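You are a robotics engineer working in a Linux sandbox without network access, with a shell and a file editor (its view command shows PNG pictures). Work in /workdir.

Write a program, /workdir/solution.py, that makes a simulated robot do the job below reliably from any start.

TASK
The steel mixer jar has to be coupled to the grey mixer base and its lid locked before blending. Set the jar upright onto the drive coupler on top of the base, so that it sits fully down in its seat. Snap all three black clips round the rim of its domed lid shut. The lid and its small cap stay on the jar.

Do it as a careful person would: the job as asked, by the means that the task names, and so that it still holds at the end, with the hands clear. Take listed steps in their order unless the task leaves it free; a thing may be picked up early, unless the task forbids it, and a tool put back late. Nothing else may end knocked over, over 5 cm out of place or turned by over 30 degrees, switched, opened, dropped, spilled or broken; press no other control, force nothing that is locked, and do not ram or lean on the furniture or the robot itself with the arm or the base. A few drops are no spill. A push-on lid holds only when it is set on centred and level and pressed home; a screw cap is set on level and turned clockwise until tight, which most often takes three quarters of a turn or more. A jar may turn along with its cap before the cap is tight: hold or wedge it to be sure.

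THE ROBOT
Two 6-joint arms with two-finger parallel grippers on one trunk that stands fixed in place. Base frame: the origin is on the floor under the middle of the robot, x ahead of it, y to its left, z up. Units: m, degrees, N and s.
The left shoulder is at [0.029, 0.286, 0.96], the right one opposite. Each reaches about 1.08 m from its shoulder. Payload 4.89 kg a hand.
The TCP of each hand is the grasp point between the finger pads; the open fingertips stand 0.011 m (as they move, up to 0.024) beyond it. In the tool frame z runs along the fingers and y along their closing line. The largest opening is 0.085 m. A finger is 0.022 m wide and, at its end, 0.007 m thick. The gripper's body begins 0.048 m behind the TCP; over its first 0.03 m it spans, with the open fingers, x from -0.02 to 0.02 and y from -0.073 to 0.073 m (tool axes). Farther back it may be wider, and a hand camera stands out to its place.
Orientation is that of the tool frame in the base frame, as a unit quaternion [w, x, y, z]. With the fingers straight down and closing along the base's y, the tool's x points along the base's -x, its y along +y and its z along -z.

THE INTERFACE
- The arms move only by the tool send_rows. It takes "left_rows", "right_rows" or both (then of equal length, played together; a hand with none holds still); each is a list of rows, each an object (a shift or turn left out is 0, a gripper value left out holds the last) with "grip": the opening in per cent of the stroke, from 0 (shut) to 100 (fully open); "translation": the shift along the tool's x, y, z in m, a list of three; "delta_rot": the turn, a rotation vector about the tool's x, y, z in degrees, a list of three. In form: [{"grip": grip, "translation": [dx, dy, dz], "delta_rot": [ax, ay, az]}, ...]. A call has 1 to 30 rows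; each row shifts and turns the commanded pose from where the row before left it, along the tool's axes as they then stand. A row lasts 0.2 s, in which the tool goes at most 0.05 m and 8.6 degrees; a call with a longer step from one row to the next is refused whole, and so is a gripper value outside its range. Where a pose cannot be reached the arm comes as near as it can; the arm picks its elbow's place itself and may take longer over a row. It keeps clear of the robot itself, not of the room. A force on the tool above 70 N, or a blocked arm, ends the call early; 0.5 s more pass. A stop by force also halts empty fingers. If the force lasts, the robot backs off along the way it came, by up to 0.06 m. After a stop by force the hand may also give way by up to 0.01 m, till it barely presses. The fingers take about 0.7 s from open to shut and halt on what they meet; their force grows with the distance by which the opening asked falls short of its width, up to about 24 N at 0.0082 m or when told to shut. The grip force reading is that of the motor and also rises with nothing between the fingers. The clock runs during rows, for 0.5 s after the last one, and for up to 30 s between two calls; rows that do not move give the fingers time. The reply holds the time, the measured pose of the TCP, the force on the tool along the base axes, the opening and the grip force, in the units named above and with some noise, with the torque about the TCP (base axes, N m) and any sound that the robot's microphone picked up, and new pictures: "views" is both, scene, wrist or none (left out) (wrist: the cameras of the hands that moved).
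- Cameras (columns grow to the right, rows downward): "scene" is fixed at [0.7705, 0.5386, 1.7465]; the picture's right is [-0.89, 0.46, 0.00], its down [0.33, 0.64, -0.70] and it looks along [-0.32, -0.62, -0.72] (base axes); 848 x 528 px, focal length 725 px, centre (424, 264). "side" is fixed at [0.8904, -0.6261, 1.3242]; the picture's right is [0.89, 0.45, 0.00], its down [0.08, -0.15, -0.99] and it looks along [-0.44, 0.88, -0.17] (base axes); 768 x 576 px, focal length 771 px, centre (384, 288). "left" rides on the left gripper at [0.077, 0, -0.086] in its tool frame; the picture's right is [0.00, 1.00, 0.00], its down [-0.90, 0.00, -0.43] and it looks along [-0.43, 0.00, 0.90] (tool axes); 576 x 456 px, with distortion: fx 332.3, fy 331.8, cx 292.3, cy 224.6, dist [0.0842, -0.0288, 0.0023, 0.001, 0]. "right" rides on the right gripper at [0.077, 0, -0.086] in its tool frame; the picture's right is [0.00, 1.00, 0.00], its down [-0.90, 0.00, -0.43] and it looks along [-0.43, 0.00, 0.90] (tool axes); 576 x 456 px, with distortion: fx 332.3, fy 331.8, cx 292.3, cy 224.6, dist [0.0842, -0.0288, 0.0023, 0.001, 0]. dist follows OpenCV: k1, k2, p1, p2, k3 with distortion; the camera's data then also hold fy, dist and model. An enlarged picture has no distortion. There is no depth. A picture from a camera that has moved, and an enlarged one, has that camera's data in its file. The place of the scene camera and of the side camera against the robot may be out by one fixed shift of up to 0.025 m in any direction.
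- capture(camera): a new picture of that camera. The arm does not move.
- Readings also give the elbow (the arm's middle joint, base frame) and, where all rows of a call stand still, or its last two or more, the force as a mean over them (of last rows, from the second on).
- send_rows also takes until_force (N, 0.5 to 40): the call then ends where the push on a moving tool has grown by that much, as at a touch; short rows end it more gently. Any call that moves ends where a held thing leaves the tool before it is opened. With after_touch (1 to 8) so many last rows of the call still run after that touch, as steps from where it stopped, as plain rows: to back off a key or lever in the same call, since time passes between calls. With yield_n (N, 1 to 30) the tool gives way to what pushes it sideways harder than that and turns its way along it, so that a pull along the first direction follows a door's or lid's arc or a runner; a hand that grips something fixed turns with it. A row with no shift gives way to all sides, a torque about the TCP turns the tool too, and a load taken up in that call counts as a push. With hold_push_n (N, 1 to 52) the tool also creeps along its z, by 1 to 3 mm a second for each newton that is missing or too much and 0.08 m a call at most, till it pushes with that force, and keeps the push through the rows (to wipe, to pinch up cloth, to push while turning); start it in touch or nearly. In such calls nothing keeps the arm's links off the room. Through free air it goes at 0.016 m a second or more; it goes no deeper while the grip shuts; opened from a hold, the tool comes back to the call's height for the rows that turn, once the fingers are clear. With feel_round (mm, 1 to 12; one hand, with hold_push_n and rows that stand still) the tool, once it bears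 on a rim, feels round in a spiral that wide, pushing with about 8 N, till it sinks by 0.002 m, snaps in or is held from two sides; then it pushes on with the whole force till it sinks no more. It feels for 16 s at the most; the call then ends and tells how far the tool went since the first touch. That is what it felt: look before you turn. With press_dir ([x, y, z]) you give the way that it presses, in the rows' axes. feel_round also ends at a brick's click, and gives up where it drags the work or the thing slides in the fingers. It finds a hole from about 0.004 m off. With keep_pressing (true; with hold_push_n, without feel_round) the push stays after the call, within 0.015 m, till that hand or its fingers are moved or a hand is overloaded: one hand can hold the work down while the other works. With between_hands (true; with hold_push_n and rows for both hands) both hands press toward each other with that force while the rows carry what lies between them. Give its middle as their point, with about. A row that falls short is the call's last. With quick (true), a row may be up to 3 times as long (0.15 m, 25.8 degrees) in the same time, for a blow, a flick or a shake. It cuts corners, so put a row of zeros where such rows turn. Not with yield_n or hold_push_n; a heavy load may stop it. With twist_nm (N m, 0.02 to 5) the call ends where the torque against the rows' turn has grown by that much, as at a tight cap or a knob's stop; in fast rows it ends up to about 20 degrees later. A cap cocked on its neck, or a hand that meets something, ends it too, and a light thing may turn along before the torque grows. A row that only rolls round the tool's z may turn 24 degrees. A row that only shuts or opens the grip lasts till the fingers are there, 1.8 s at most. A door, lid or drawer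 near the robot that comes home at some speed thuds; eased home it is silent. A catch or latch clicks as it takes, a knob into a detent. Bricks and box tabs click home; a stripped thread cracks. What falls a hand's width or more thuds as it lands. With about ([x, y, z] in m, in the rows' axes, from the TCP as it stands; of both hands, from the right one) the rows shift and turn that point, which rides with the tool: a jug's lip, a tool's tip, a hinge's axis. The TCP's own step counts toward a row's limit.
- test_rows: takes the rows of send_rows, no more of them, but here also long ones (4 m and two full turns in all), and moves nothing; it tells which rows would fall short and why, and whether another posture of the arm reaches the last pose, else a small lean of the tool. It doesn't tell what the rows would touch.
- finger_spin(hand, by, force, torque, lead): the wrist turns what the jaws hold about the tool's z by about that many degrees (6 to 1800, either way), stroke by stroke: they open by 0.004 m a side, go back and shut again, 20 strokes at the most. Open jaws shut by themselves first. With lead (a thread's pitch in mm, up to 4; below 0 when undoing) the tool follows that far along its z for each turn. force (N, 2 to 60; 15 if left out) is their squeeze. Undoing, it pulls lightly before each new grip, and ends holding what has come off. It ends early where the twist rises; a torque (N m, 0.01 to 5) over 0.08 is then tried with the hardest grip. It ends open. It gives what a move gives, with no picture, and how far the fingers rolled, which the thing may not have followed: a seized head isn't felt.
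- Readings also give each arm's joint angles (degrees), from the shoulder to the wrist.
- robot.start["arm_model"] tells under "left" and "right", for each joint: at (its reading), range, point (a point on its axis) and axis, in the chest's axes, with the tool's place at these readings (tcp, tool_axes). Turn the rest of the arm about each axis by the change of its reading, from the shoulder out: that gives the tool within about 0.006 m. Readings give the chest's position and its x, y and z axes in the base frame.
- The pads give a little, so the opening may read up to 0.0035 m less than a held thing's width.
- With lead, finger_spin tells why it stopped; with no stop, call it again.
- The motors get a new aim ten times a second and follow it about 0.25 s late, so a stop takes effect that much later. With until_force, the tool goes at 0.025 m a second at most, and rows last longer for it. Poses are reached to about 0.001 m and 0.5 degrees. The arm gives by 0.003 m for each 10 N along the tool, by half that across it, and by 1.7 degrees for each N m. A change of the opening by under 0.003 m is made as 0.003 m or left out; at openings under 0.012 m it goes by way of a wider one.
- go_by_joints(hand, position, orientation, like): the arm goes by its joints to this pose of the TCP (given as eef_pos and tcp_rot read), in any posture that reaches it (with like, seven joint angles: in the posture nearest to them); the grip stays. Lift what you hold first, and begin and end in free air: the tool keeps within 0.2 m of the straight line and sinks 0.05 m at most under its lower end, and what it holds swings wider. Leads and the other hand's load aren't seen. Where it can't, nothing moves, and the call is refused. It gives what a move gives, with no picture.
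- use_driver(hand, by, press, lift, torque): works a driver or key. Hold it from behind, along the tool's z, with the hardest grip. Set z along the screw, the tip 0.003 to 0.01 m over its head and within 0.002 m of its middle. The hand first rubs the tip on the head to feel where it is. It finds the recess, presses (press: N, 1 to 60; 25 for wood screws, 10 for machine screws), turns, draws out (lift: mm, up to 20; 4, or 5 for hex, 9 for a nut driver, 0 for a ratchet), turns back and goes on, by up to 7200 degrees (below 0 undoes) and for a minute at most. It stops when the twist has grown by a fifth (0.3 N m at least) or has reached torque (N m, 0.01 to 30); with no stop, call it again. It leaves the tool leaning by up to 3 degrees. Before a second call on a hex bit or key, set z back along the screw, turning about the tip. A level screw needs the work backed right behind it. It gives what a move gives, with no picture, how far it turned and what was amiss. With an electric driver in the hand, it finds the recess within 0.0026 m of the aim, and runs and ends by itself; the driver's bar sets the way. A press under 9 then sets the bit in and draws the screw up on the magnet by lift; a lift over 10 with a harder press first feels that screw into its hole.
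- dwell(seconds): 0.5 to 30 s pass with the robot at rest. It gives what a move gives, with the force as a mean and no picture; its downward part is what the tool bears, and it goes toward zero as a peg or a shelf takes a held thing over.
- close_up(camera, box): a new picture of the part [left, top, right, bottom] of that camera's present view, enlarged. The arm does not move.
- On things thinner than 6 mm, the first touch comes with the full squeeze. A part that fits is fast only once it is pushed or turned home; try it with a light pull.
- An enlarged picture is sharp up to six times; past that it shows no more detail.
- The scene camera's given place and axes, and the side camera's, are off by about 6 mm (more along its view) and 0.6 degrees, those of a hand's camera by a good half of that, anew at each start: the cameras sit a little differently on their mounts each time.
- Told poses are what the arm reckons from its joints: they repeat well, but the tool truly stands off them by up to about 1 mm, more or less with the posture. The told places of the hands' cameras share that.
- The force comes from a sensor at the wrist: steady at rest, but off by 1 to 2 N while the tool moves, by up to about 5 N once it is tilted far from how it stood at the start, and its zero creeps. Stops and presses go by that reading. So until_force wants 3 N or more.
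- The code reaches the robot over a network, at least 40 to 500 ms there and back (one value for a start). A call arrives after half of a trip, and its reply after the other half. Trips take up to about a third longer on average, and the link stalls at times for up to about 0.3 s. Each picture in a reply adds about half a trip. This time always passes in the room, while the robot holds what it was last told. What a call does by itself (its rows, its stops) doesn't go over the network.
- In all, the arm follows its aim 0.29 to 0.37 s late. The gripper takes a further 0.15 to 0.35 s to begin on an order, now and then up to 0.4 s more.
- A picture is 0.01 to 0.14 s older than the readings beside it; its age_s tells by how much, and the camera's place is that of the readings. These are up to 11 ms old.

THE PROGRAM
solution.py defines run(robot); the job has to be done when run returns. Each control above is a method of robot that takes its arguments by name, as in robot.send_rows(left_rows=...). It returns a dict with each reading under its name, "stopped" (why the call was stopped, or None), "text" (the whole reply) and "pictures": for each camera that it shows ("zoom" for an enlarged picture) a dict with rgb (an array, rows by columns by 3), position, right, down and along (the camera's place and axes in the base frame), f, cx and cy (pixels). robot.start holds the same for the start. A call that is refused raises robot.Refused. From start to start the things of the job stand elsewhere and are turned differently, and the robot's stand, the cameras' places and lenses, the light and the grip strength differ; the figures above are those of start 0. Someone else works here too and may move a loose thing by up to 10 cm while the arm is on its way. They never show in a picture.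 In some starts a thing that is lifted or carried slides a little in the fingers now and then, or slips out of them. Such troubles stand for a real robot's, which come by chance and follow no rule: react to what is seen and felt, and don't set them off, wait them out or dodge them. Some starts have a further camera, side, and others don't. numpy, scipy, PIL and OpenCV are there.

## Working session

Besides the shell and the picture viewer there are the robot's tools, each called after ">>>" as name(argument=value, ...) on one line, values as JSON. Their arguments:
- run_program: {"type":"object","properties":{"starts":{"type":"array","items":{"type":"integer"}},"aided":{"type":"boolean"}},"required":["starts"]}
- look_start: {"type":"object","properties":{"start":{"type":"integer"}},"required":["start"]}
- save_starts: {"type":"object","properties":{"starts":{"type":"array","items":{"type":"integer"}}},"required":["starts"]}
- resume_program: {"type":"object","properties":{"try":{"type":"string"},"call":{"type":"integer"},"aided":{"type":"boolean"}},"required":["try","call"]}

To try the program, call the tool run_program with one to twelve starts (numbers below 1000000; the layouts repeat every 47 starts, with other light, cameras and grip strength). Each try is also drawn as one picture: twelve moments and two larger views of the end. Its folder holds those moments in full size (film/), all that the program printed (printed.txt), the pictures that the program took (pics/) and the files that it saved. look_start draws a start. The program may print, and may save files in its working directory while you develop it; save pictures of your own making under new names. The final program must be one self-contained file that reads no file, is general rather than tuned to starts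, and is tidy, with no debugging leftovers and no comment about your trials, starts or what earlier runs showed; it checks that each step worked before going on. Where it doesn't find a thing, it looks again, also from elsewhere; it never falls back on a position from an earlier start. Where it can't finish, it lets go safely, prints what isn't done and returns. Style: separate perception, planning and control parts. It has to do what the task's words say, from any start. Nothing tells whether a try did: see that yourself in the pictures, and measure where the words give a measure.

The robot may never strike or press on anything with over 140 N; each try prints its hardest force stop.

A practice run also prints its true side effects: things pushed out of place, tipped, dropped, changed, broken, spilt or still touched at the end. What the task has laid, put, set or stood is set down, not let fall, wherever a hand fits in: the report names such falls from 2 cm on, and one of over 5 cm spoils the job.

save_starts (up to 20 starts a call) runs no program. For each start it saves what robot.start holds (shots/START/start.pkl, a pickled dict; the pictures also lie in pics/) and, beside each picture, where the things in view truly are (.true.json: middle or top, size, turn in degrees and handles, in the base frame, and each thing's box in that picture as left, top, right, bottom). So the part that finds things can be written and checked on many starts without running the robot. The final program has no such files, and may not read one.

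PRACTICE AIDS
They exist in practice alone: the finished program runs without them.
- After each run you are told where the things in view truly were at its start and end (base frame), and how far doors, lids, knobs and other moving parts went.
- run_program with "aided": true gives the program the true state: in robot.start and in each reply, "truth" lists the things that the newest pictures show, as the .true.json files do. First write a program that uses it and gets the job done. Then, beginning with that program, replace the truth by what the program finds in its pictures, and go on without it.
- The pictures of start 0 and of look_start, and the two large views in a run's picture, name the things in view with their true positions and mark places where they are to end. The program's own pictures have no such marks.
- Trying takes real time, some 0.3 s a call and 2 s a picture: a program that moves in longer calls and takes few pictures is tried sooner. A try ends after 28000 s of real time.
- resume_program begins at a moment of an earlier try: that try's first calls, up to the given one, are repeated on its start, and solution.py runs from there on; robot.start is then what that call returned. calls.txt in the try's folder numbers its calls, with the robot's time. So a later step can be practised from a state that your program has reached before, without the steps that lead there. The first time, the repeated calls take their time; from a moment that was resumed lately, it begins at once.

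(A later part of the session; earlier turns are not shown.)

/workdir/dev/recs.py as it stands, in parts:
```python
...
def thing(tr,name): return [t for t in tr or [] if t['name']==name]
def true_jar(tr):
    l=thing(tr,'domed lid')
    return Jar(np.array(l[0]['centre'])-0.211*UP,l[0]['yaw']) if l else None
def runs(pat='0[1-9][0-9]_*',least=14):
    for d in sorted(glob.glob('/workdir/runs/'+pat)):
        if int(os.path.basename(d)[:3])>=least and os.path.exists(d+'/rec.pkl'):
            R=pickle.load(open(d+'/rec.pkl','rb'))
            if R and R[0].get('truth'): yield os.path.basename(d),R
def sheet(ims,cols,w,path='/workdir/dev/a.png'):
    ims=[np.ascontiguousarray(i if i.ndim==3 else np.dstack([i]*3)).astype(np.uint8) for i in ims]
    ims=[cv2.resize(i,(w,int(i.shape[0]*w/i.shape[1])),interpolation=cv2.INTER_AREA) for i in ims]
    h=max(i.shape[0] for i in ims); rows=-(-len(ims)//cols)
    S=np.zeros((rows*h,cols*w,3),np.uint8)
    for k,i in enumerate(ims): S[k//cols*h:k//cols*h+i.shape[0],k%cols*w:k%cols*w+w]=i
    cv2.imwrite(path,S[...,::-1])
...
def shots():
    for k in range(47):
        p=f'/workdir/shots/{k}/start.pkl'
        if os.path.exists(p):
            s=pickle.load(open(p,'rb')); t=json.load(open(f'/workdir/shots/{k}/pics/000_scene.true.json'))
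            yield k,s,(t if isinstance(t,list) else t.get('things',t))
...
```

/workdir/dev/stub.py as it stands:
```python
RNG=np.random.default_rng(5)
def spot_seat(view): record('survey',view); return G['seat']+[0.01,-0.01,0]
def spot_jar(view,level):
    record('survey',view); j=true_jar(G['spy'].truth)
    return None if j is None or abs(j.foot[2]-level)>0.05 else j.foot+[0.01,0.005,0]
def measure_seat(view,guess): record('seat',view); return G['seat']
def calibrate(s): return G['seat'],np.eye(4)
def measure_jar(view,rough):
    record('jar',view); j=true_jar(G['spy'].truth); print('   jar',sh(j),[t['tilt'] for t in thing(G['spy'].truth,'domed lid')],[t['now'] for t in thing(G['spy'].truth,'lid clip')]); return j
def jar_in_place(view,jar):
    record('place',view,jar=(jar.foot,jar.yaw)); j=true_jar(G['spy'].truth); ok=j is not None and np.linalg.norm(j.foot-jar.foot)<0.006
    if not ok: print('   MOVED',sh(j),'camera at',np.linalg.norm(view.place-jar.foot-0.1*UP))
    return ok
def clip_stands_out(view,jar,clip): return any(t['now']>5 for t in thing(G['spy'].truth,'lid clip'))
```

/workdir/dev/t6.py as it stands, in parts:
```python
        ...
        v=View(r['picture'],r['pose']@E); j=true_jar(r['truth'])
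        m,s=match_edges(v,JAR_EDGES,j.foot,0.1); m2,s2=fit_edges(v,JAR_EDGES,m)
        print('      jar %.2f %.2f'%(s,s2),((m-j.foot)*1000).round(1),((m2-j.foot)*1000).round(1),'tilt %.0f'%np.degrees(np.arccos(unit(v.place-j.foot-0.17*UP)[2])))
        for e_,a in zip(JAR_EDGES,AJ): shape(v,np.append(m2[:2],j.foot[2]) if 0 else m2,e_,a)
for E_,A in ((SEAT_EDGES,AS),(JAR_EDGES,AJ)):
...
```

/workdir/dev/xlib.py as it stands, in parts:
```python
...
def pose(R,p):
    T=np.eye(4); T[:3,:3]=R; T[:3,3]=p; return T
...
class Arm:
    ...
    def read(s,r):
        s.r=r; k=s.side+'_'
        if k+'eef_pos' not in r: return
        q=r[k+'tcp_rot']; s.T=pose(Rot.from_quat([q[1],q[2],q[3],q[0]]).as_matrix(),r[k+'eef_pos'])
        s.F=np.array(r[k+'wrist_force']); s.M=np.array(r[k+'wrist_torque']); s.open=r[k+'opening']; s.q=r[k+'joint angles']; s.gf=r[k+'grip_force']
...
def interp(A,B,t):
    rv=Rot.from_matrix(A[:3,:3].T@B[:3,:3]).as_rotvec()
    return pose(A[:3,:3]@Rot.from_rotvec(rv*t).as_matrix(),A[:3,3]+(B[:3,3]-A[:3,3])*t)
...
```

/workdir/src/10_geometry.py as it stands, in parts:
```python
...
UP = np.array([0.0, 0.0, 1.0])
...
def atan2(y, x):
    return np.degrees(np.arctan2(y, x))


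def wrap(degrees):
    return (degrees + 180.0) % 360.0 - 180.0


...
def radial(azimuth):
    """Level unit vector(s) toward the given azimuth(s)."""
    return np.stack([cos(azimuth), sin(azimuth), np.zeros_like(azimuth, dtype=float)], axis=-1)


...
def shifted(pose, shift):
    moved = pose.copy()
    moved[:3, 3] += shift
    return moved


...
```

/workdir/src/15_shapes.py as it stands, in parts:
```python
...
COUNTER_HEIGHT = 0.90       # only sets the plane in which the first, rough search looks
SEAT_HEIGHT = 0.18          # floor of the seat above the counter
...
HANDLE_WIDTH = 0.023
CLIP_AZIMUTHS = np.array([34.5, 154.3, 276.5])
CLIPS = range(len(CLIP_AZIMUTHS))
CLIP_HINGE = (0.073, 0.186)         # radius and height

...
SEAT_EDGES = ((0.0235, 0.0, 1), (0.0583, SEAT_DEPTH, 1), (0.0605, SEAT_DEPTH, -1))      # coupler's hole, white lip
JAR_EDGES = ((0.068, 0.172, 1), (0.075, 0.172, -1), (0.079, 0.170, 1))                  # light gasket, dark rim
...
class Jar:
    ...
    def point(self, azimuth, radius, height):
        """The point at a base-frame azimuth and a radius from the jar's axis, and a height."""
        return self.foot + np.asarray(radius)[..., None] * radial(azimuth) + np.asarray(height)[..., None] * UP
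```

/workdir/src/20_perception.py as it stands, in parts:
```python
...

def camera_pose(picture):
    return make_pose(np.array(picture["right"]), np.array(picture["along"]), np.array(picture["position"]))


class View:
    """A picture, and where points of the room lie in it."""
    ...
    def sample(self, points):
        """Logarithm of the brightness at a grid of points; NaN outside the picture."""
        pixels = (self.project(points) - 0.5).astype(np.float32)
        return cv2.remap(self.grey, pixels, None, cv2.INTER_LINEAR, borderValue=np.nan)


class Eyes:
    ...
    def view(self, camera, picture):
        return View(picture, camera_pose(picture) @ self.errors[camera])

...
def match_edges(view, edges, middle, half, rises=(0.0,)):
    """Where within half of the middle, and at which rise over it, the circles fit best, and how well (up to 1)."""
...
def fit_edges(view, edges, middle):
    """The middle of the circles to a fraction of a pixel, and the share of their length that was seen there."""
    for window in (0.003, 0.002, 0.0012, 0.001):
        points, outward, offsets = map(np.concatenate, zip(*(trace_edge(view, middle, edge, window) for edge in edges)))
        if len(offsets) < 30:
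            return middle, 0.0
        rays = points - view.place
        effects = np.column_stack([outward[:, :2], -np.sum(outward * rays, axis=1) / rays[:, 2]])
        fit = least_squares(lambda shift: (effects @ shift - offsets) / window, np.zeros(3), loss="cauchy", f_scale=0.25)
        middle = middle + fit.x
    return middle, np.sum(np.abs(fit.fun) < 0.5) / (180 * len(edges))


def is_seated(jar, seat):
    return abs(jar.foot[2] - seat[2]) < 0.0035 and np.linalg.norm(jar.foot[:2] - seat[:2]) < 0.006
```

View /workdir/dev/a.png

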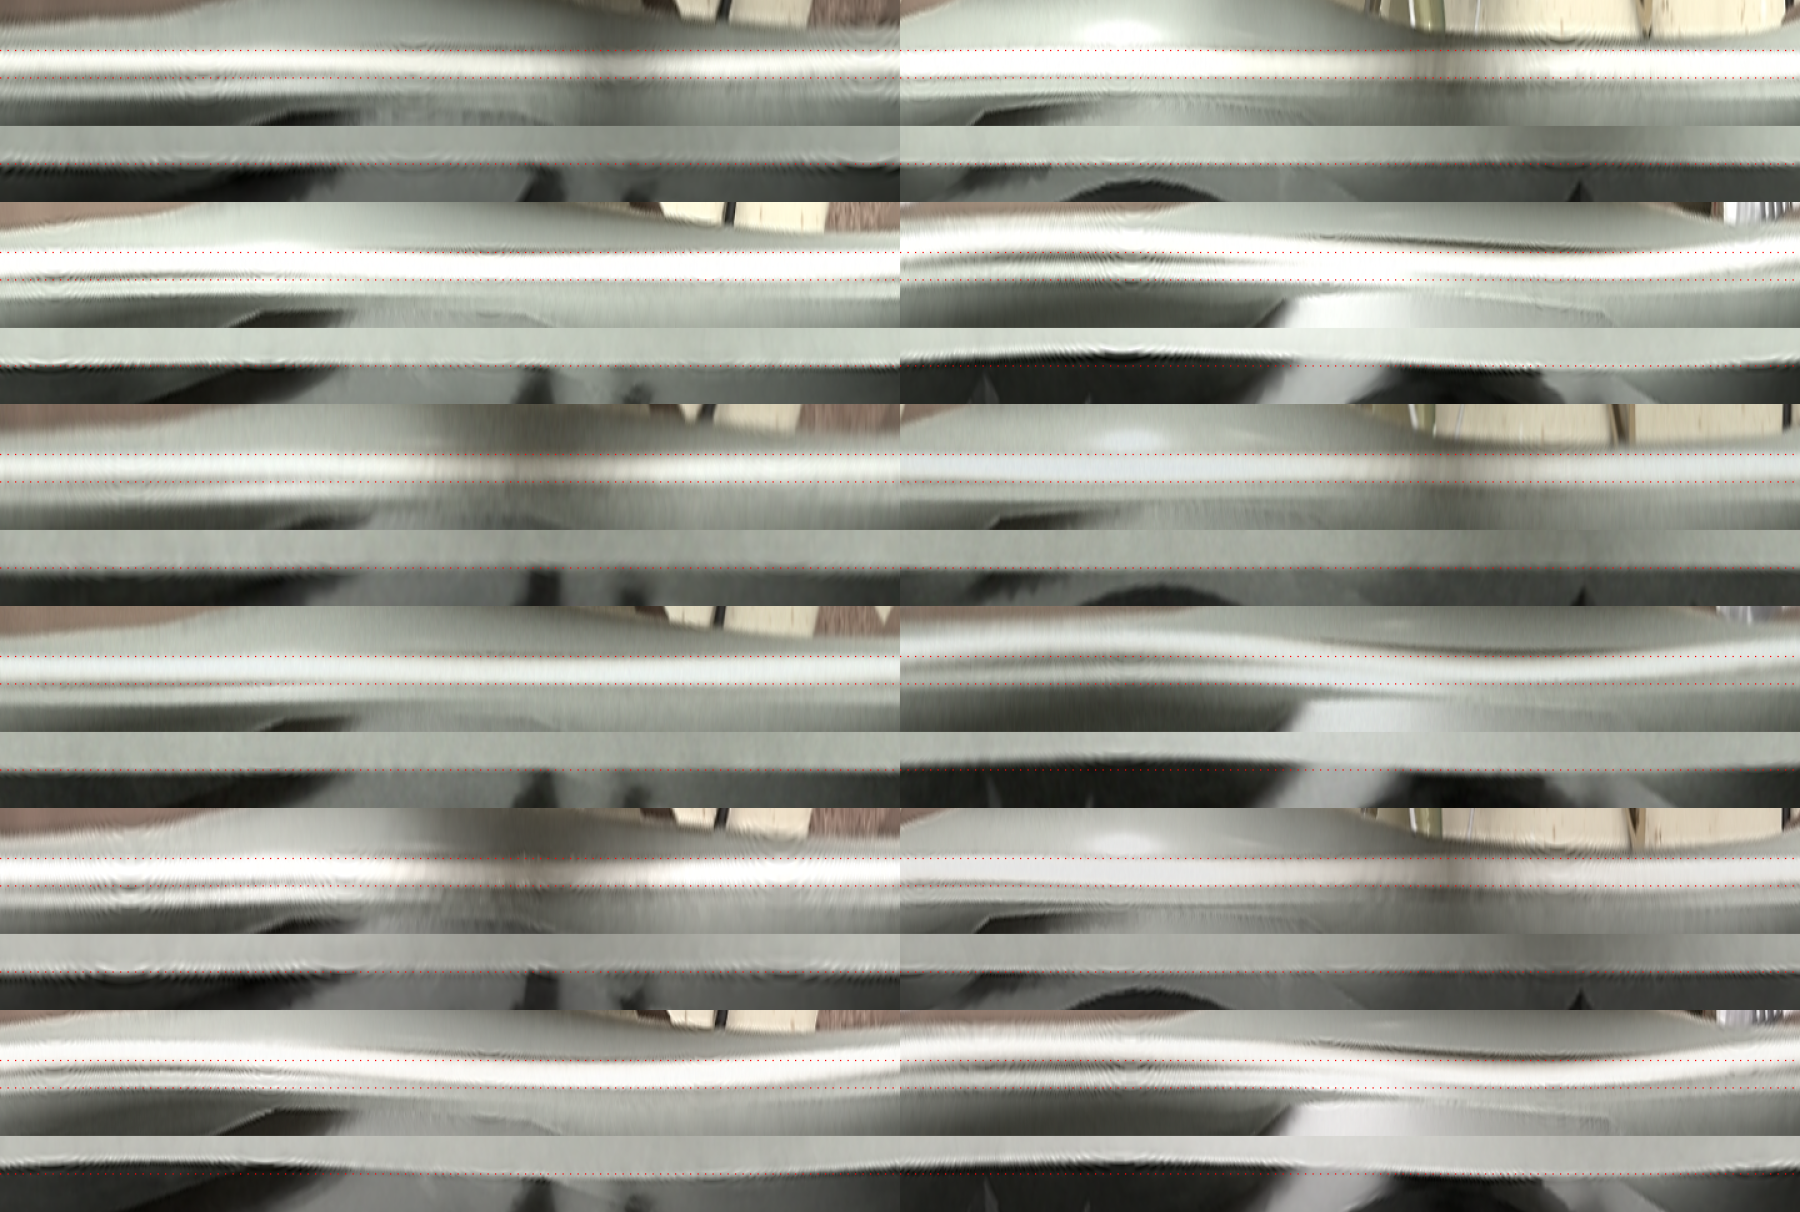

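```bash
cd /workdir && sed -i 's/for window in (0.003, 0.002, 0.0012, 0.001):/for window in (0.0015, 0.0012, 0.001, 0.0008):/' src/20_perception.py && sed -i 's/^JAR_EDGES = .*/JAR_EDGES = ((0.0755, 0.174, -1), (0.08, 0.172, 1), (0.068, 0.176, 1))                  # light gasket, dark rim/' src/15_shapes.py && cd dev && sed -i 's/match_edges(v,SEAT_EDGES,r\[.seat.\],0.04)/match_edges(v,SEAT_EDGES,r["seat"],0.04,np.arange(-0.02,0.021,0.004))/; s/match_edges(v,JAR_EDGES,j.foot,0.1); m2,s2=fit_edges(v,JAR_EDGES,m)/match_edges(v,JAR_EDGES,j.foot,0.1,np.arange(-0.012,0.021,0.004)); m2,s2=fit_edges(v,JAR_EDGES[:2],m)/; s/if 0 else m2/if 1 else m2/' t6.py && python3 t6.py
```

```text
  0.81 0.86 0.28s  0.74 0.96 0.28s  0.74 0.95 0.28s  0.77 0.76 0.28s
 014_start1 seat err [ 1.05  0.46 -0.2 ] cam [ 1.3 -0.5 -0.2] res [0.45 0.24 0.45]
      jar 0.65 0.88 [1. 0. 0.] [ 0.7  0.6 -3. ] tilt 2
      jar 0.64 0.85 [ 1.  0. -4.] [ 1.2  0.3 -3.3] tilt 6
      jar 0.65 0.84 [ 1.  0. -4.] [ 1.5  0.6 -3.4] tilt 5
  0.78 0.87 0.29s  0.74 0.99 0.31s  0.75 0.99 0.29s  0.77 0.78 0.30s
 014_start2 seat err [0.21 1.15 0.28] cam [-0.8 -0.6 11.1] res [0.23 0.17 0.53]
      jar 0.62 0.76 [0. 0. 0.] [ 0.   0.7 -1.8] tilt 2
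      jar 0.60 0.81 [0. 0. 0.] [ 0.1  0.3 -1.8] tilt 1
      jar 0.66 0.82 [1. 1. 0.] [ 1.   1.1 -2. ] tilt 6
      jar 0.66 0.82 [0. 1. 0.] [ 0.5  1.2 -2.2] tilt 6
  0.78 0.91 0.31s  0.75 1.00 0.28s  0.74 0.98 0.28s  0.76 0.77 0.27s
 014_start4 seat err [-0.67 -0.1   0.73] cam [-1.7 -0.7  5.5] res [0.26 0.1  0.34]
      jar 0.64 0.89 [-1.  0.  0.] [-1.5 -0.1 -1.2] tilt 2
      jar 0.60 0.88 [-1.  0.  0.] [-0.6  0.3 -1.6] tilt 1
      jar 0.70 0.83 [ 0. -1.  0.] [ 0.3 -1.3 -1.3] tilt 12
      jar 0.70 0.87 [ 0. -1.  0.] [ 0.3 -1.2 -1.4] tilt 11
  0.81 0.81 0.27s  0.67 0.99 0.28s  0.77 0.96 0.27s  0.76 0.69 0.28s
 014_start6 seat err [-0.26  0.42  1.22] cam [ 0.4 -1.4 10.4] res [0.1  0.34 0.17]
      jar 0.54 0.76 [0. 0. 4.] [-0.3 -0.  -0.7] tilt 2
      jar 0.69 0.76 [ 1. -1.  0.] [ 1.3 -0.3 -1.2] tilt 12
      jar 0.71 0.82 [1. 0. 0.] [ 1.4 -0.2 -1.1] tilt 11
  0.77 0.91 0.27s  0.68 0.88 0.27s  0.74 0.92 0.26s  0.76 0.76 0.27s
 015_start0 seat err [0.62 0.59 0.66] cam [ 3.2 -0.8  8.4] res [0.18 0.22 0.31]
      jar 0.60 0.83 [1. 0. 0.] [ 0.7  0.2 -2.2] tilt 3
      jar 0.68 0.83 [1. 0. 0.] [ 1.9  0.2 -2. ] tilt 11
      jar 0.68 0.86 [1. 0. 0.] [ 1.8  0.2 -2.2] tilt 12
  0.80 0.83 0.29s  0.75 0.98 0.30s  0.80 0.93 0.31s  0.80 0.73 0.30s
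 015_start3 seat err [ 1.19 -0.01  1.33] cam [ 1.5 -6.7  9.1] res [0.27 0.21 0.53]
      jar 0.60 0.77 [2. 0. 0.] [ 1.4 -0.1 -2.3] tilt 2
      jar 0.64 0.73 [ 1. -1.  0.] [ 1.3 -0.4 -2. ] tilt 4
      jar 0.62 0.74 [1. 0. 0.] [ 1.8  0.4 -1.7] tilt 5
  0.81 0.94 0.29s  0.70 0.94 0.30s  0.77 1.00 0.30s  0.80 0.79 0.32s
 015_start5 seat err [-0.92 -0.7   0.63] cam [3.9 1.5 3.3] res [0.16 0.1  0.35]
      jar 0.61 0.89 [-1. -1.  0.] [-1.1 -0.6 -1.5] tilt 2
      jar 0.62 0.91 [-1.  0.  0.] [-1.4 -0.1 -1.5] tilt 1
      jar 0.67 0.82 [ 0. -1.  0.] [ 0.3 -0.8 -1.3] tilt 13
      jar 0.64 0.83 [ 0. -1.  0.] [ 0.4 -0.8 -1.4] tilt 12
  0.81 0.96 0.31s  0.69 0.97 0.30s  0.75 1.00 0.30s  0.79 0.82 0.30s
 015_start7 seat err [0.56 0.23 0.6 ] cam [-3.9 -1.7  4.8] res [0.35 0.19 0.12]
      jar 0.65 0.87 [0. 0. 0.] [ 0.   0.5 -2.5] tilt 2
      jar 0.61 0.85 [1. 0. 0.] [ 0.6  0.2 -2.4] tilt 1
      jar 0.67 0.84 [ 1. -1.  0.] [ 1.1 -0.8 -1.5] tilt 11
      jar 0.67 0.85 [1. 0. 0.] [ 1.4  0.  -1.7] tilt 11
  0.79 0.85 0.28s  0.76 0.98 0.27s  0.79 0.96 0.27s  0.74 0.73 0.28s
 015_start8 seat err [-0.44  0.32  0.72] cam [ 1.8 -0.4 -0. ] res [0.25 0.17 0.58]
      jar 0.58 0.82 [-1.  0.  0.] [-1.1  0.7 -1.7] tilt 2
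      jar 0.68 0.86 [-1. -1.  0.] [-0.1 -0.6 -1.5] tilt 12
      jar 0.69 0.85 [ 0. -1.  0.] [ 0.6 -0.6 -1.8] tilt 11
  0.78 0.88 0.28s  0.69 1.00 0.29s  0.76 0.99 0.30s  0.78 0.83 0.28s
 015_start9 seat err [-0.94  0.14  0.04] cam [ 5.   1.5 11. ] res [0.25 0.16 0.42]
      jar 0.62 0.86 [-2.  0.  0.] [-1.7  0.4 -1.7] tilt 3
      jar 0.58 0.85 [-1.  1.  0.] [-1.2  0.8 -1.9] tilt 1
      jar 0.67 0.82 [0. 0. 0.] [ 0.2  0.4 -2.2] tilt 7
      jar 0.62 0.79 [-1.  0.  0.] [-0.1  0.1 -2.4] tilt 7
(0.0235, 0.0, 1) -> [ 0.0235 -0.0001] 7083 0.11152367694170433
(0.0583, 0.016, 1) -> [0.0583 0.0159] 5321 0.1256600689254506
(0.0605, 0.016, -1) -> [0.0604 0.0162] 6726 0.09104567657022858
(0.0755, 0.174, -1) -> [0.0755 0.1727] 5622 0.1153671113415426
(0.08, 0.172, 1) -> [0.0798 0.1703] 5415 0.15567133527594684
(0.068, 0.176, 1) -> [0.0672 0.1807] 5924 0.3059010153775694
```

```bash
cd /workdir && sed -i 's/^JAR_EDGES = .*/JAR_EDGES = ((0.0755, 0.1725, -1), (0.0798, 0.1703, 1), (0.068, 0.176, 1))              # light gasket, dark rim/' src/15_shapes.py && python3 - <<'EOF'
s=open('/workdir/src/20_perception.py').read()
s=s[:s.index('def is_seated')]+'''def spot_seat(view):
    """Roughly where a wide view shows the seat."""
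    seat, match = match_edges(view, SEAT_EDGES, WORK_MIDDLE + SEAT_HEIGHT * UP, WORK_HALF, (-0.02, 0.0, 0.02))
    return seat if match > 0.3 else None


def spot_jar(view, level):
    """Roughly where a wide view shows the jar standing at this level."""
    foot, match = match_edges(view, JAR_EDGES, np.append(WORK_MIDDLE[:2], level), WORK_HALF, (-0.02, 0.0, 0.02))
    return np.append(foot[:2], level) if match > 0.2 else None


def measure_seat(view, guess):
    seat, match = match_edges(view, SEAT_EDGES, guess, 0.06, np.arange(-0.04, 0.041, 0.004))
    seat, share = fit_edges(view, SEAT_EDGES, seat)
    return seat if match > 0.45 and share > 0.5 else None


def calibrate(sightings):
    """The seat, and the camera's offset in its own axes, from (camera pose, where the seat was seen) pairs."""
    terms = [np.hstack([np.eye(3), -pose[:3, :3]]) for pose, _ in sightings] + [0.05 * np.eye(3, 6, 3)]
    values = [seen for _, seen in sightings] + [np.zeros(3)]
    solution = np.linalg.lstsq(np.vstack(terms), np.concatenate(values), rcond=None)[0]
    return solution[:3], shifted(np.eye(4), solution[3:])


def dark_spokes(view, foot, radii, height, width):
    """For each half degree round the jar: brightness of a spoke so wide, and by how much its flanks are lighter."""
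    line = view.sample(Jar(foot).point(AZIMUTHS[:, None], np.linspace(*radii, 12), height)).mean(axis=1)
    apart = np.abs(wrap(AZIMUTHS[:, None] - AZIMUTHS)) / atan2(width / 2, np.mean(radii))
    line = np.nan_to_num(line, nan=np.median(view.grey))
    spoke, flanks = (band @ line / band.sum(axis=1) for band in (apart < 0.9, (apart > 1.2) & (apart < 2.2)))
    return spoke, flanks - spoke


def measure_yaw(view, foot, expected):
    """The three clips give the yaw to a third of a turn; the handle, or else what is expected, settles it."""
    spoke, contrast = dark_spokes(view, foot, (0.072, 0.086), 0.18, CLIP_WIDTH)
    clips = np.mean([np.interp(AZIMUTHS + clip, AZIMUTHS, contrast, period=360.0) for clip in CLIP_AZIMUTHS], axis=0)
    spoke, contrast = dark_spokes(view, foot, (0.09, 0.106), 0.157, HANDLE_WIDTH)
    handle = contrast - spoke
    if expected is not None:
        handle = handle + 0.5 * (np.abs(wrap(AZIMUTHS - expected)) < 20.0)
    options = [np.argmax(np.where(np.abs(wrap(AZIMUTHS - AZIMUTHS[clips.argmax()] - turn)) < 6.0, clips, -1.0))
               for turn in (0.0, 120.0, 240.0)]
    _, second, best = sorted(options, key=lambda option: handle[option])
    G.update(clips=clips[options],handle=handle[options]-handle[best])
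    return AZIMUTHS[best] if clips[best] > 0.25 and handle[best] - handle[second] > 0.4 else None


def measure_jar(view, rough):
    """The upright jar in a view from above, within a hand's width of where it was thought to be."""
    foot, match = match_edges(view, JAR_EDGES, rough.foot, 0.13, np.arange(-0.01, 0.021, 0.005))
    foot, share = fit_edges(view, JAR_EDGES[:2], foot)
    return Jar(foot, measure_yaw(view, foot, rough.yaw)) if match > 0.3 and share > 0.35 else None


'''+s[s.index('def is_seated'):]
s=s.replace('''def camera_pose(''','''WORK_MIDDLE = np.array([0.65, 0.0, COUNTER_HEIGHT])     # the wide search covers all that the arms can work in
WORK_HALF = 0.5
AZIMUTHS = np.arange(0.0, 360.0, 0.5)
G={}


def camera_pose(''',1)
open('/workdir/src/20_perception.py','w').write(s)
s=open('/workdir/src/15_shapes.py').read()
s=s.replace('CLIP_HINGE =','CLIP_WIDTH = 0.016\nCLIP_HINGE =')
open('/workdir/src/15_shapes.py','w').write(s)
EOF
cd dev && cat > t8.py <<'EOF'
from recs import *
import time
def second(view,edges,mid,truth):
    return max(match_edges(view,edges,mid+np.array([dx,dy,0]),0.125,(-0.02,0,0.02))[1] for dx in (-.375,-.125,.125,.375) for dy in (-.375,-.125,.125,.375) if np.abs((mid+[dx,dy,0]-truth)[:2]).max()>0.125+0.05)
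for k,s,t in shots():
    p=s['pictures']['scene']; v=View(p,camera_pose(p)); j=true_jar(t); seat=np.array(thing(t,'mixer jar seat')[0]['top'])
    t0=time.time(); a,sa=match_edges(v,SEAT_EDGES,WORK_MIDDLE+SEAT_HEIGHT*UP,WORK_HALF,(-0.02,0,0.02)); t0=time.time()-t0
    b,sb=match_edges(v,JAR_EDGES,WORK_MIDDLE,WORK_HALF,(-0.02,0,0.02))
    print(k,'%.1fs seat %.2f/%.2f'%(t0,sa,second(v,SEAT_EDGES,WORK_MIDDLE+SEAT_HEIGHT*UP,seat)),((a-seat)*1000).round(),'jar %.2f/%.2f'%(sb,second(v,JAR_EDGES,WORK_MIDDLE,j.foot)),((b-j.foot)*1000).round())
EOF
python3 t8.py; cat > t9.py <<'EOF'
from recs import *
def calibrated(R):
    sight=[(r['pose'],measure_seat(View(r['picture'],r['pose']),r['seat'])) for r in R if r['tag']=='seat']
    return calibrate([s for s in sight if s[1] is not None])
if __name__=='__main__':
  for n,R in runs():
    S,E=calibrated(R); print(n,((S-R[0]['seat'])*1000).round(1))
    for r in [r for r in R if r['tag']=='jar']:
        v=View(r['picture'],r['pose']@E); j=true_jar(r['truth'])
        m=measure_jar(v,Jar(j.foot+[0.03,0.02,0]))
        print('    ',((m.foot-j.foot)*1000).round(1),m.yaw and round(wrap(m.yaw-j.yaw),1),G['clips'].round(2),G['handle'].round(2))
EOF
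python3 t9.py
```

```text
0 1.1s seat 0.55/0.24 [-18.  -3.  20.] jar 0.55/0.17 [-18.  -4.  20.]
1 1.4s seat 0.68/0.22 [-6. -1. 20.] jar 0.50/0.17 [-6.  0. 20.]
2 0.9s seat 0.59/0.22 [17. -0. 20.] jar 0.39/0.18 [14.  3. 20.]
3 0.9s seat 0.66/0.23 [-13.  -4.  20.] jar 0.53/0.23 [-4. -5. 20.]
4 1.4s seat 0.56/0.24 [14. -1. 20.] jar 0.40/0.21 [16.  2. 20.]
5 0.6s seat 0.61/0.28 [15.  7. 20.] jar 0.40/0.20 [10. 15. 20.]
6 0.6s seat 0.71/0.23 [  1. -16.  20.] jar 0.53/0.19 [  1. -13.  20.]
7 0.7s seat 0.61/0.25 [-11.  -5.  20.] jar 0.44/0.23 [-12.  -9.  20.]
8 1.3s seat 0.67/0.21 [ -2. -15.   0.] jar 0.47/0.18 [ -6. -11.   0.]
9 1.4s seat 0.58/0.19 [ 2. -4. 20.] jar 0.52/0.15 [ 0. -2. 20.]
10 0.9s seat 0.64/0.25 [-9. 13. 20.] jar 0.50/0.22 [-11.  13.  20.]
11 1.0s seat 0.46/0.23 [ 10. -11.  20.] jar 0.37/0.21 [  5. -16.  20.]
12 0.6s seat 0.66/0.24 [-8. -8. 20.] jar 0.44/0.21 [-6. -7. 20.]
13 1.2s seat 0.55/0.20 [-1.  6. 20.] jar 0.44/0.24 [ 2.  3. 20.]
14 1.2s seat 0.71/0.21 [ 1. -7. 20.] jar 0.50/0.16 [  5. -11.  20.]
15 0.9s seat 0.65/0.25 [ 7.  5. 20.] jar 0.51/0.16 [12.  5. 20.]
16 0.7s seat 0.66/0.25 [ 7.  7. 20.] jar 0.51/0.18 [-1.  4.  0.]
17 0.7s seat 0.65/0.28 [-2.  5. 20.] jar 0.51/0.19 [-1.  6. 20.]
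18 1.0s seat 0.69/0.18 [ 8. -4. 20.] jar 0.44/0.19 [ 8. -8. 20.]
19 0.9s seat 0.56/0.24 [ 9.  4. 20.] jar 0.40/0.22 [ 6.  2. 20.]
20 1.3s seat 0.61/0.23 [-0. -9. 20.] jar 0.58/0.14 [  0. -11.  20.]
21 1.0s seat 0.69/0.27 [-19.  -3.  20.] jar 0.56/0.19 [-18.   3.  20.]
22 1.1s seat 0.50/0.21 [-12.  -3.  20.] jar 0.43/0.22 [-14.  -4.  20.]
23 0.9s seat 0.67/0.25 [ -2. -11.  20.] jar 0.42/0.21 [ -3. -10.  20.]
24 1.2s seat 0.53/0.22 [ 8. -4. 20.] jar 0.42/0.24 [ 6. -6. 20.]
25 0.9s seat 0.57/0.24 [ 6.  6. 20.] jar 0.39/0.21 [ 0.  8. 20.]
26 0.7s seat 0.59/0.23 [-0. 12. 20.] jar 0.45/0.17 [-2.  9. 20.]
27 0.9s seat 0.58/0.25 [-5. 15. 20.] jar 0.55/0.17 [-6. 17. 20.]
28 1.6s seat 0.68/0.21 [-4. -3. 20.] jar 0.44/0.18 [-10.  10.   0.]
29 0.7s seat 0.59/0.28 [-3. -3. 20.] jar 0.47/0.15 [-2. -3. 20.]
014_start1 [ 1.1  0.5 -0.2]
     [ 0.8  0.6 -1. ] 0.0 [1.25 1.01 0.99] [ 0.   -3.37 -3.39]
     [ 1.1  0.3 -1.3] 0.5 [0.89 0.84 0.74] [ 0.   -3.76 -3.63]
     [ 1.5  0.6 -1.4] 0.0 [0.71 0.64 0.6 ] [ 0.   -3.71 -3.62]
014_start2 [ 0.3  1.1 -0.1]
     [ 0.   0.7 -0.4] -0.5 [0.91 0.78 0.88] [ 0.   -0.45 -2.27]
     [ 0.   0.4 -0.5] -0.5 [1.   0.83 0.91] [ 0.   -1.96 -2.02]
     [ 1.1  0.9 -0.5] 0.0 [1.   0.81 0.89] [ 0.   -2.28 -2.18]
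     [ 0.6  1.1 -0.7] 0.0 [0.88 0.74 0.72] [ 0.   -2.28 -2.17]
014_start4 [-0.6 -0.1  0.5]
     [-1.6 -0.2  0.5] 0.5 [1.28 1.1  1.1 ] [ 0.   -2.51 -2.88]
     [-0.7  0.2  0.1] 0.0 [1.32 1.12 1.12] [ 0.   -2.41 -3.02]
     [ 0.3 -1.4  0.4] 0.5 [0.99 0.94 0.91] [-2.8  -2.63  0.  ]
     [ 0.3 -1.2  0.3] 0.0 [0.83 0.75 0.77] [ 0.   -2.81 -2.58]
014_start6 [-0.1  0.4  0.8]
     [-0.4 -0.2  0.6] 0.0 [1.03 0.87 0.84] [ 0.   -1.71 -2.15]
     [ 1.4 -0.5  0.5] 0.0 [0.98 0.94 0.91] [-2.63 -2.33  0.  ]
     [ 1.5 -0.3  0.5] -0.5 [0.83 0.78 0.75] [ 0.   -2.72 -2.44]
015_start0 [0.7 0.5 0.3]
     [ 0.6  0.2 -0.7] 0.0 [1.05 0.96 1.03] [ 0.   -2.83 -2.08]
     [ 1.9  0.1 -0.4] -0.5 [0.89 0.67 0.85] [ 0.   -2.22 -2.43]
     [ 1.9  0.1 -0.5] 0.0 [0.82 0.72 0.73] [ 0.   -2.24 -2.47]
015_start3 [ 1.3 -0.   0.9]
     [ 1.4 -0.  -0.8] 0.5 [1.16 1.01 1.09] [ 0.   -2.92 -2.77]
     [ 1.3 -0.6 -0.5] 0.0 [1.03 0.82 0.87] [ 0.   -1.99 -2.2 ]
     [ 1.8  0.2 -0.3] 0.0 [0.89 0.77 0.75] [ 0.   -1.93 -2.16]
015_start5 [-0.9 -0.7  0.5]
     [-1.1 -0.6  0.3] 0.0 [1.15 1.   1.01] [ 0.   -3.05 -1.52]
     [-1.4 -0.1  0.3] 0.0 [0.91 0.78 0.83] [ 0.   -3.55 -2.17]
     [ 0.3 -0.8  0.5] -0.5 [0.82 0.68 0.73] [ 0.   -2.87 -2.33]
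     [ 0.4 -0.9  0.5] -0.5 [0.78 0.67 0.67] [ 0.   -2.78 -2.35]
015_start7 [0.6 0.2 0.4]
     [ 0.   0.4 -0.8] -0.5 [0.98 0.84 0.77] [ 0.   -2.19 -3.15]
     [ 0.6  0.2 -0.7] -0.5 [1.04 0.89 0.82] [ 0.   -1.87 -2.19]
     [ 1.1 -0.8  0.3] -0.5 [1.01 0.92 0.92] [-2.89 -2.63  0.  ]
     [ 1.4 -0.1  0.1] -0.5 [0.84 0.79 0.75] [ 0.   -2.93 -2.62]
015_start8 [-0.4  0.3  0.7]
     [-1.1  0.7  0.2] None [1.21 1.07 1.09] [ 0.   -0.03 -2.35]
     [-0.1 -0.6  0.4] -1.0 [0.93 0.72 0.84] [ 0.   -2.24 -2.26]
     [ 0.6 -0.6  0.1] 0.0 [0.86 0.74 0.73] [ 0.   -2.38 -2.37]
015_start9 [-0.8  0.1 -0.4]
     [-1.7  0.5 -0.2] 0.5 [1.03 0.96 1.  ] [ 0.   -3.25 -3.31]
     [-1.2  0.8 -0.4] 0.0 [1.22 1.09 1.05] [ 0.   -3.36 -3.15]
     [ 0.2  0.2 -0.7] 0.5 [0.96 0.81 0.83] [ 0.   -2.97 -2.21]
     [-0.1 -0.1 -0.9] 0.0 [0.88 0.78 0.74] [ 0.   -2.67 -2.25]
```

```bash
cd /workdir/dev && cat > t10.py <<'EOF'
from t9 import *
ims=[]
for n,R in runs():
    S,E=calibrated(R); print(n)
    for r in [r for r in R if r['tag']=='place']:
        v=View(r['picture'],r['pose']); foot=r['jar'][0]
        m,s=match_edges(v,JAR_EDGES,foot,0.03,(-0.008,-0.004,0,0.004,0.008))
        m0,s0=match_edges(v,JAR_EDGES,foot,0.03)
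        d=v.place-foot-0.172*UP
        print('    d %.3f elev %.0f'%(np.linalg.norm(d),atan2(d[2],np.hypot(*d[:2]))),'%.2f'%s,((m-foot)*1000).round(),'%.2f'%s0,((m0-foot)*1000).round(), 'false',np.round([match_edges(v,JAR_EDGES,foot+0.025*radial(a),0.008,(-0.008,-0.004,0,0.004,0.008))[1] for a in np.arange(0,360.,45)],2))
        ims.append(r['picture']['rgb'])
sheet(ims[:30],6,310,'a.png')
for n,R in runs():
    S,E=calibrated(R); print(n,end=' ')
    for r in [r for r in R if r['tag']=='jar'][-2:]:
        v=View(r['picture'],r['pose']@E); j=true_jar(r['truth']); m=measure_jar(v,j)
        spoke,con=dark_spokes(v,m.foot,(0.09,0.096),0.2,CLIP_WIDTH)
        print(np.interp(m.yaw+CLIP_AZIMUTHS,AZIMUTHS,con,period=360).round(2),np.interp(m.yaw+CLIP_AZIMUTHS,AZIMUTHS,spoke,period=360).round(2),end='  ')
    print()
EOF
python3 t10.py
```

```text
014_start1
    d 0.325 elev 25 0.42 [3. 0. 0.] 0.42 [3. 0. 0.] false [0.07 0.06 0.17 0.15 0.06 0.06 0.19 0.2 ]
    d 0.245 elev 25 0.38 [ 3. -1.  0.] 0.38 [ 3. -1.  0.] false [0.08 0.05 0.12 0.09 0.09 0.12 0.14 0.17]
    d 0.185 elev 27 0.39 [ 2. -2.  0.] 0.39 [ 2. -2.  0.] false [0.06 0.07 0.17 0.16 0.07 0.08 0.13 0.17]
014_start2
    d 0.247 elev 58 0.27 [-1.  0.  8.] 0.20 [-1. -1.  0.] false [0.05 0.05 0.05 0.07 0.03 0.11 0.12 0.03]
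    d 0.158 elev 54 0.25 [-2.  0.  8.] 0.20 [ 2. -2.  0.] false [0.04 0.04 0.07 0.06 0.06 0.11 0.11 0.04]
    d 0.323 elev 25 0.34 [-1.  6.  8.] 0.25 [-3. -5.  0.] false [0.09 0.07 0.12 0.07 0.05 0.12 0.2  0.12]
    d 0.243 elev 26 0.33 [-1.  6.  8.] 0.19 [-2. -3.  0.] false [0.07 0.07 0.11 0.05 0.06 0.13 0.14 0.12]
    d 0.184 elev 27 0.30 [-1.  5.  8.] 0.18 [-6. -4.  0.] false [0.09 0.06 0.11 0.06 0.04 0.16 0.13 0.11]
014_start4
    d 0.307 elev 28 0.24 [  6. -13.  -8.] 0.20 [ 4. -3.  0.] false [0.08 0.07 0.1  0.1  0.07 0.07 0.13 0.12]
    d 0.240 elev 15 0.14 [  5. -11.   0.] 0.14 [  5. -11.   0.] false [0.07 0.09 0.12 0.08 0.09 0.07 0.13 0.12]
    d 0.323 elev 25 0.38 [-1.  3.  4.] 0.29 [-1. -3.  0.] false [0.09 0.08 0.1  0.07 0.08 0.17 0.18 0.11]
    d 0.243 elev 25 0.37 [-1.  3.  4.] 0.26 [ 0. -2.  0.] false [0.08 0.07 0.1  0.06 0.06 0.14 0.16 0.09]
    d 0.184 elev 27 0.28 [-1.  1.  4.] 0.23 [0. 0. 0.] false [0.11 0.05 0.09 0.07 0.05 0.12 0.15 0.15]
014_start6
    d 0.325 elev 24 0.40 [3. 8. 8.] 0.27 [-1. -4.  0.] false [0.06 0.09 0.1  0.07 0.05 0.21 0.2  0.08]
    d 0.246 elev 25 0.36 [2. 7. 8.] 0.22 [ 1. -1.  0.] false [0.07 0.07 0.08 0.08 0.06 0.17 0.16 0.09]
    d 0.185 elev 26 0.30 [3. 7. 8.] 0.19 [-4. -2.  0.] false [0.08 0.1  0.09 0.06 0.05 0.13 0.17 0.08]
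015_start0
    d 0.325 elev 25 0.35 [4. 8. 8.] 0.25 [ 4. -3.  0.] false [0.09 0.09 0.09 0.05 0.06 0.09 0.2  0.17]
    d 0.245 elev 26 0.29 [4. 6. 8.] 0.21 [ 1. -4.  0.] false [0.09 0.11 0.09 0.04 0.05 0.06 0.17 0.12]
    d 0.186 elev 27 0.26 [4. 4. 8.] 0.19 [ 2. -3.  0.] false [0.11 0.12 0.11 0.06 0.04 0.07 0.12 0.12]
015_start3
    d 0.325 elev 25 0.30 [3. 6. 0.] 0.30 [3. 6. 0.] false [0.09 0.09 0.26 0.05 0.05 0.08 0.12 0.1 ]
    d 0.245 elev 26 0.27 [2. 5. 0.] 0.27 [2. 5. 0.] false [0.08 0.1  0.19 0.06 0.05 0.07 0.15 0.09]
    d 0.185 elev 27 0.26 [3. 8. 4.] 0.26 [3. 5. 0.] false [0.1  0.08 0.11 0.06 0.05 0.05 0.15 0.1 ]
015_start5
    d 0.247 elev 58 0.30 [1. 4. 0.] 0.30 [1. 4. 0.] false [0.06 0.09 0.15 0.04 0.03 0.07 0.08 0.09]
    d 0.158 elev 54 0.29 [0. 3. 4.] 0.28 [0. 3. 0.] false [0.05 0.06 0.15 0.07 0.04 0.07 0.06 0.05]
    d 0.325 elev 25 0.26 [3. 5. 8.] 0.24 [ 1. -6.  0.] false [0.07 0.06 0.11 0.04 0.05 0.06 0.21 0.08]
    d 0.245 elev 25 0.25 [1. 0. 4.] 0.24 [ 1. -4.  0.] false [0.06 0.06 0.13 0.05 0.05 0.07 0.16 0.06]
    d 0.185 elev 27 0.25 [ 0. -1.  4.] 0.25 [ 1. -4.  0.] false [0.07 0.07 0.13 0.05 0.05 0.09 0.15 0.08]
015_start7
    d 0.307 elev 28 0.30 [1. 1. 4.] 0.28 [ 3. -4.  0.] false [0.1  0.07 0.07 0.11 0.07 0.08 0.13 0.2 ]
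    d 0.241 elev 15 0.13 [ 14. -30.  -8.] 0.10 [  3. -12.   0.] false [0.09 0.11 0.12 0.09 0.07 0.09 0.11 0.12]
    d 0.325 elev 25 0.38 [-4.  6.  4.] 0.35 [-5.  0.  0.] false [0.03 0.04 0.1  0.07 0.07 0.19 0.13 0.06]
    d 0.245 elev 25 0.38 [-3.  4.  4.] 0.31 [-4.  0.  0.] false [0.11 0.04 0.11 0.07 0.08 0.21 0.15 0.07]
    d 0.186 elev 27 0.33 [-3.  4.  4.] 0.24 [-3.  0.  0.] false [0.09 0.06 0.12 0.08 0.07 0.15 0.14 0.1 ]
015_start8
    d 0.325 elev 25 0.39 [ 1. -1.  0.] 0.39 [ 1. -1.  0.] false [0.08 0.05 0.2  0.14 0.07 0.08 0.2  0.17]
    d 0.245 elev 25 0.38 [ 1. -1.  0.] 0.38 [ 1. -1.  0.] false [0.08 0.06 0.11 0.1  0.07 0.08 0.16 0.15]
    d 0.186 elev 26 0.33 [ 2. -1.  0.] 0.33 [ 2. -1.  0.] false [0.1  0.06 0.13 0.1  0.04 0.06 0.15 0.13]
015_start9
    d 0.292 elev 36 0.28 [-1. -5.  8.] 0.27 [-3.  3.  0.] false [0.1  0.14 0.18 0.12 0.1  0.09 0.11 0.08]
    d 0.229 elev 22 0.14 [ 1. -9.  8.] 0.13 [8. 6. 0.] false [0.08 0.08 0.11 0.08 0.08 0.09 0.1  0.1 ]
    d 0.325 elev 24 0.24 [5. 3. 8.] 0.23 [  5. -10.   0.] false [0.05 0.09 0.1  0.06 0.08 0.1  0.16 0.14]
    d 0.245 elev 25 0.23 [4. 3. 8.] 0.22 [ 4. -6.  0.] false [0.07 0.08 0.12 0.05 0.06 0.08 0.14 0.13]
    d 0.185 elev 27 0.23 [4. 2. 8.] 0.18 [ 6. -4.  0.] false [0.07 0.07 0.1  0.04 0.05 0.08 0.11 0.15]
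014_start1 [1.74 1.15 0.5 ] [3.25 4.21 5.08]  [ 0.06 -0.   -0.01] [4.89 5.31 5.57]  
014_start2 [0.77 1.82 1.15] [4.8  3.5  4.14]  [ 0.   -0.   -0.02] [5.56 5.32 5.28]  
014_start4 [1.93 0.88 0.92] [3.26 4.4  4.57]  [-0.05 -0.   -0.02] [5.22 5.27 5.54]  
014_start6 [1.91 0.82 0.86] [3.24 4.4  4.57]  [-0.04 -0.06 -0.01] [5.19 5.21 5.49]  
015_start0 [0.82 2.   0.91] [4.61 3.42 4.45]  [ 0.01 -0.   -0.  ] [5.47 5.44 5.38]  
015_start3 [1.02 1.46 1.35] [4.32 3.7  3.8 ]  [ 0.21  0.03 -0.  ] [5.16 5.15 5.17]  
015_start5 [0.67 1.44 1.13] [4.38 3.56 4.04]  [ 0.26 -0.12 -0.02] [4.87 5.2  5.21]  
015_start7 [2.07 0.92 0.93] [3.13 4.39 4.61]  [-0.05 -0.17  0.  ] [5.13 5.22 5.51]  
015_start8 [0.81 1.94 0.75] [4.6  3.29 4.39]  [-0.02 -0.04 -0.24] [5.5  5.27 5.26]  
015_start9 [0.71 1.66 1.34] [4.44 3.68 3.91]  [-0.11 -0.    0.02] [5.25 5.26 5.15]  
```

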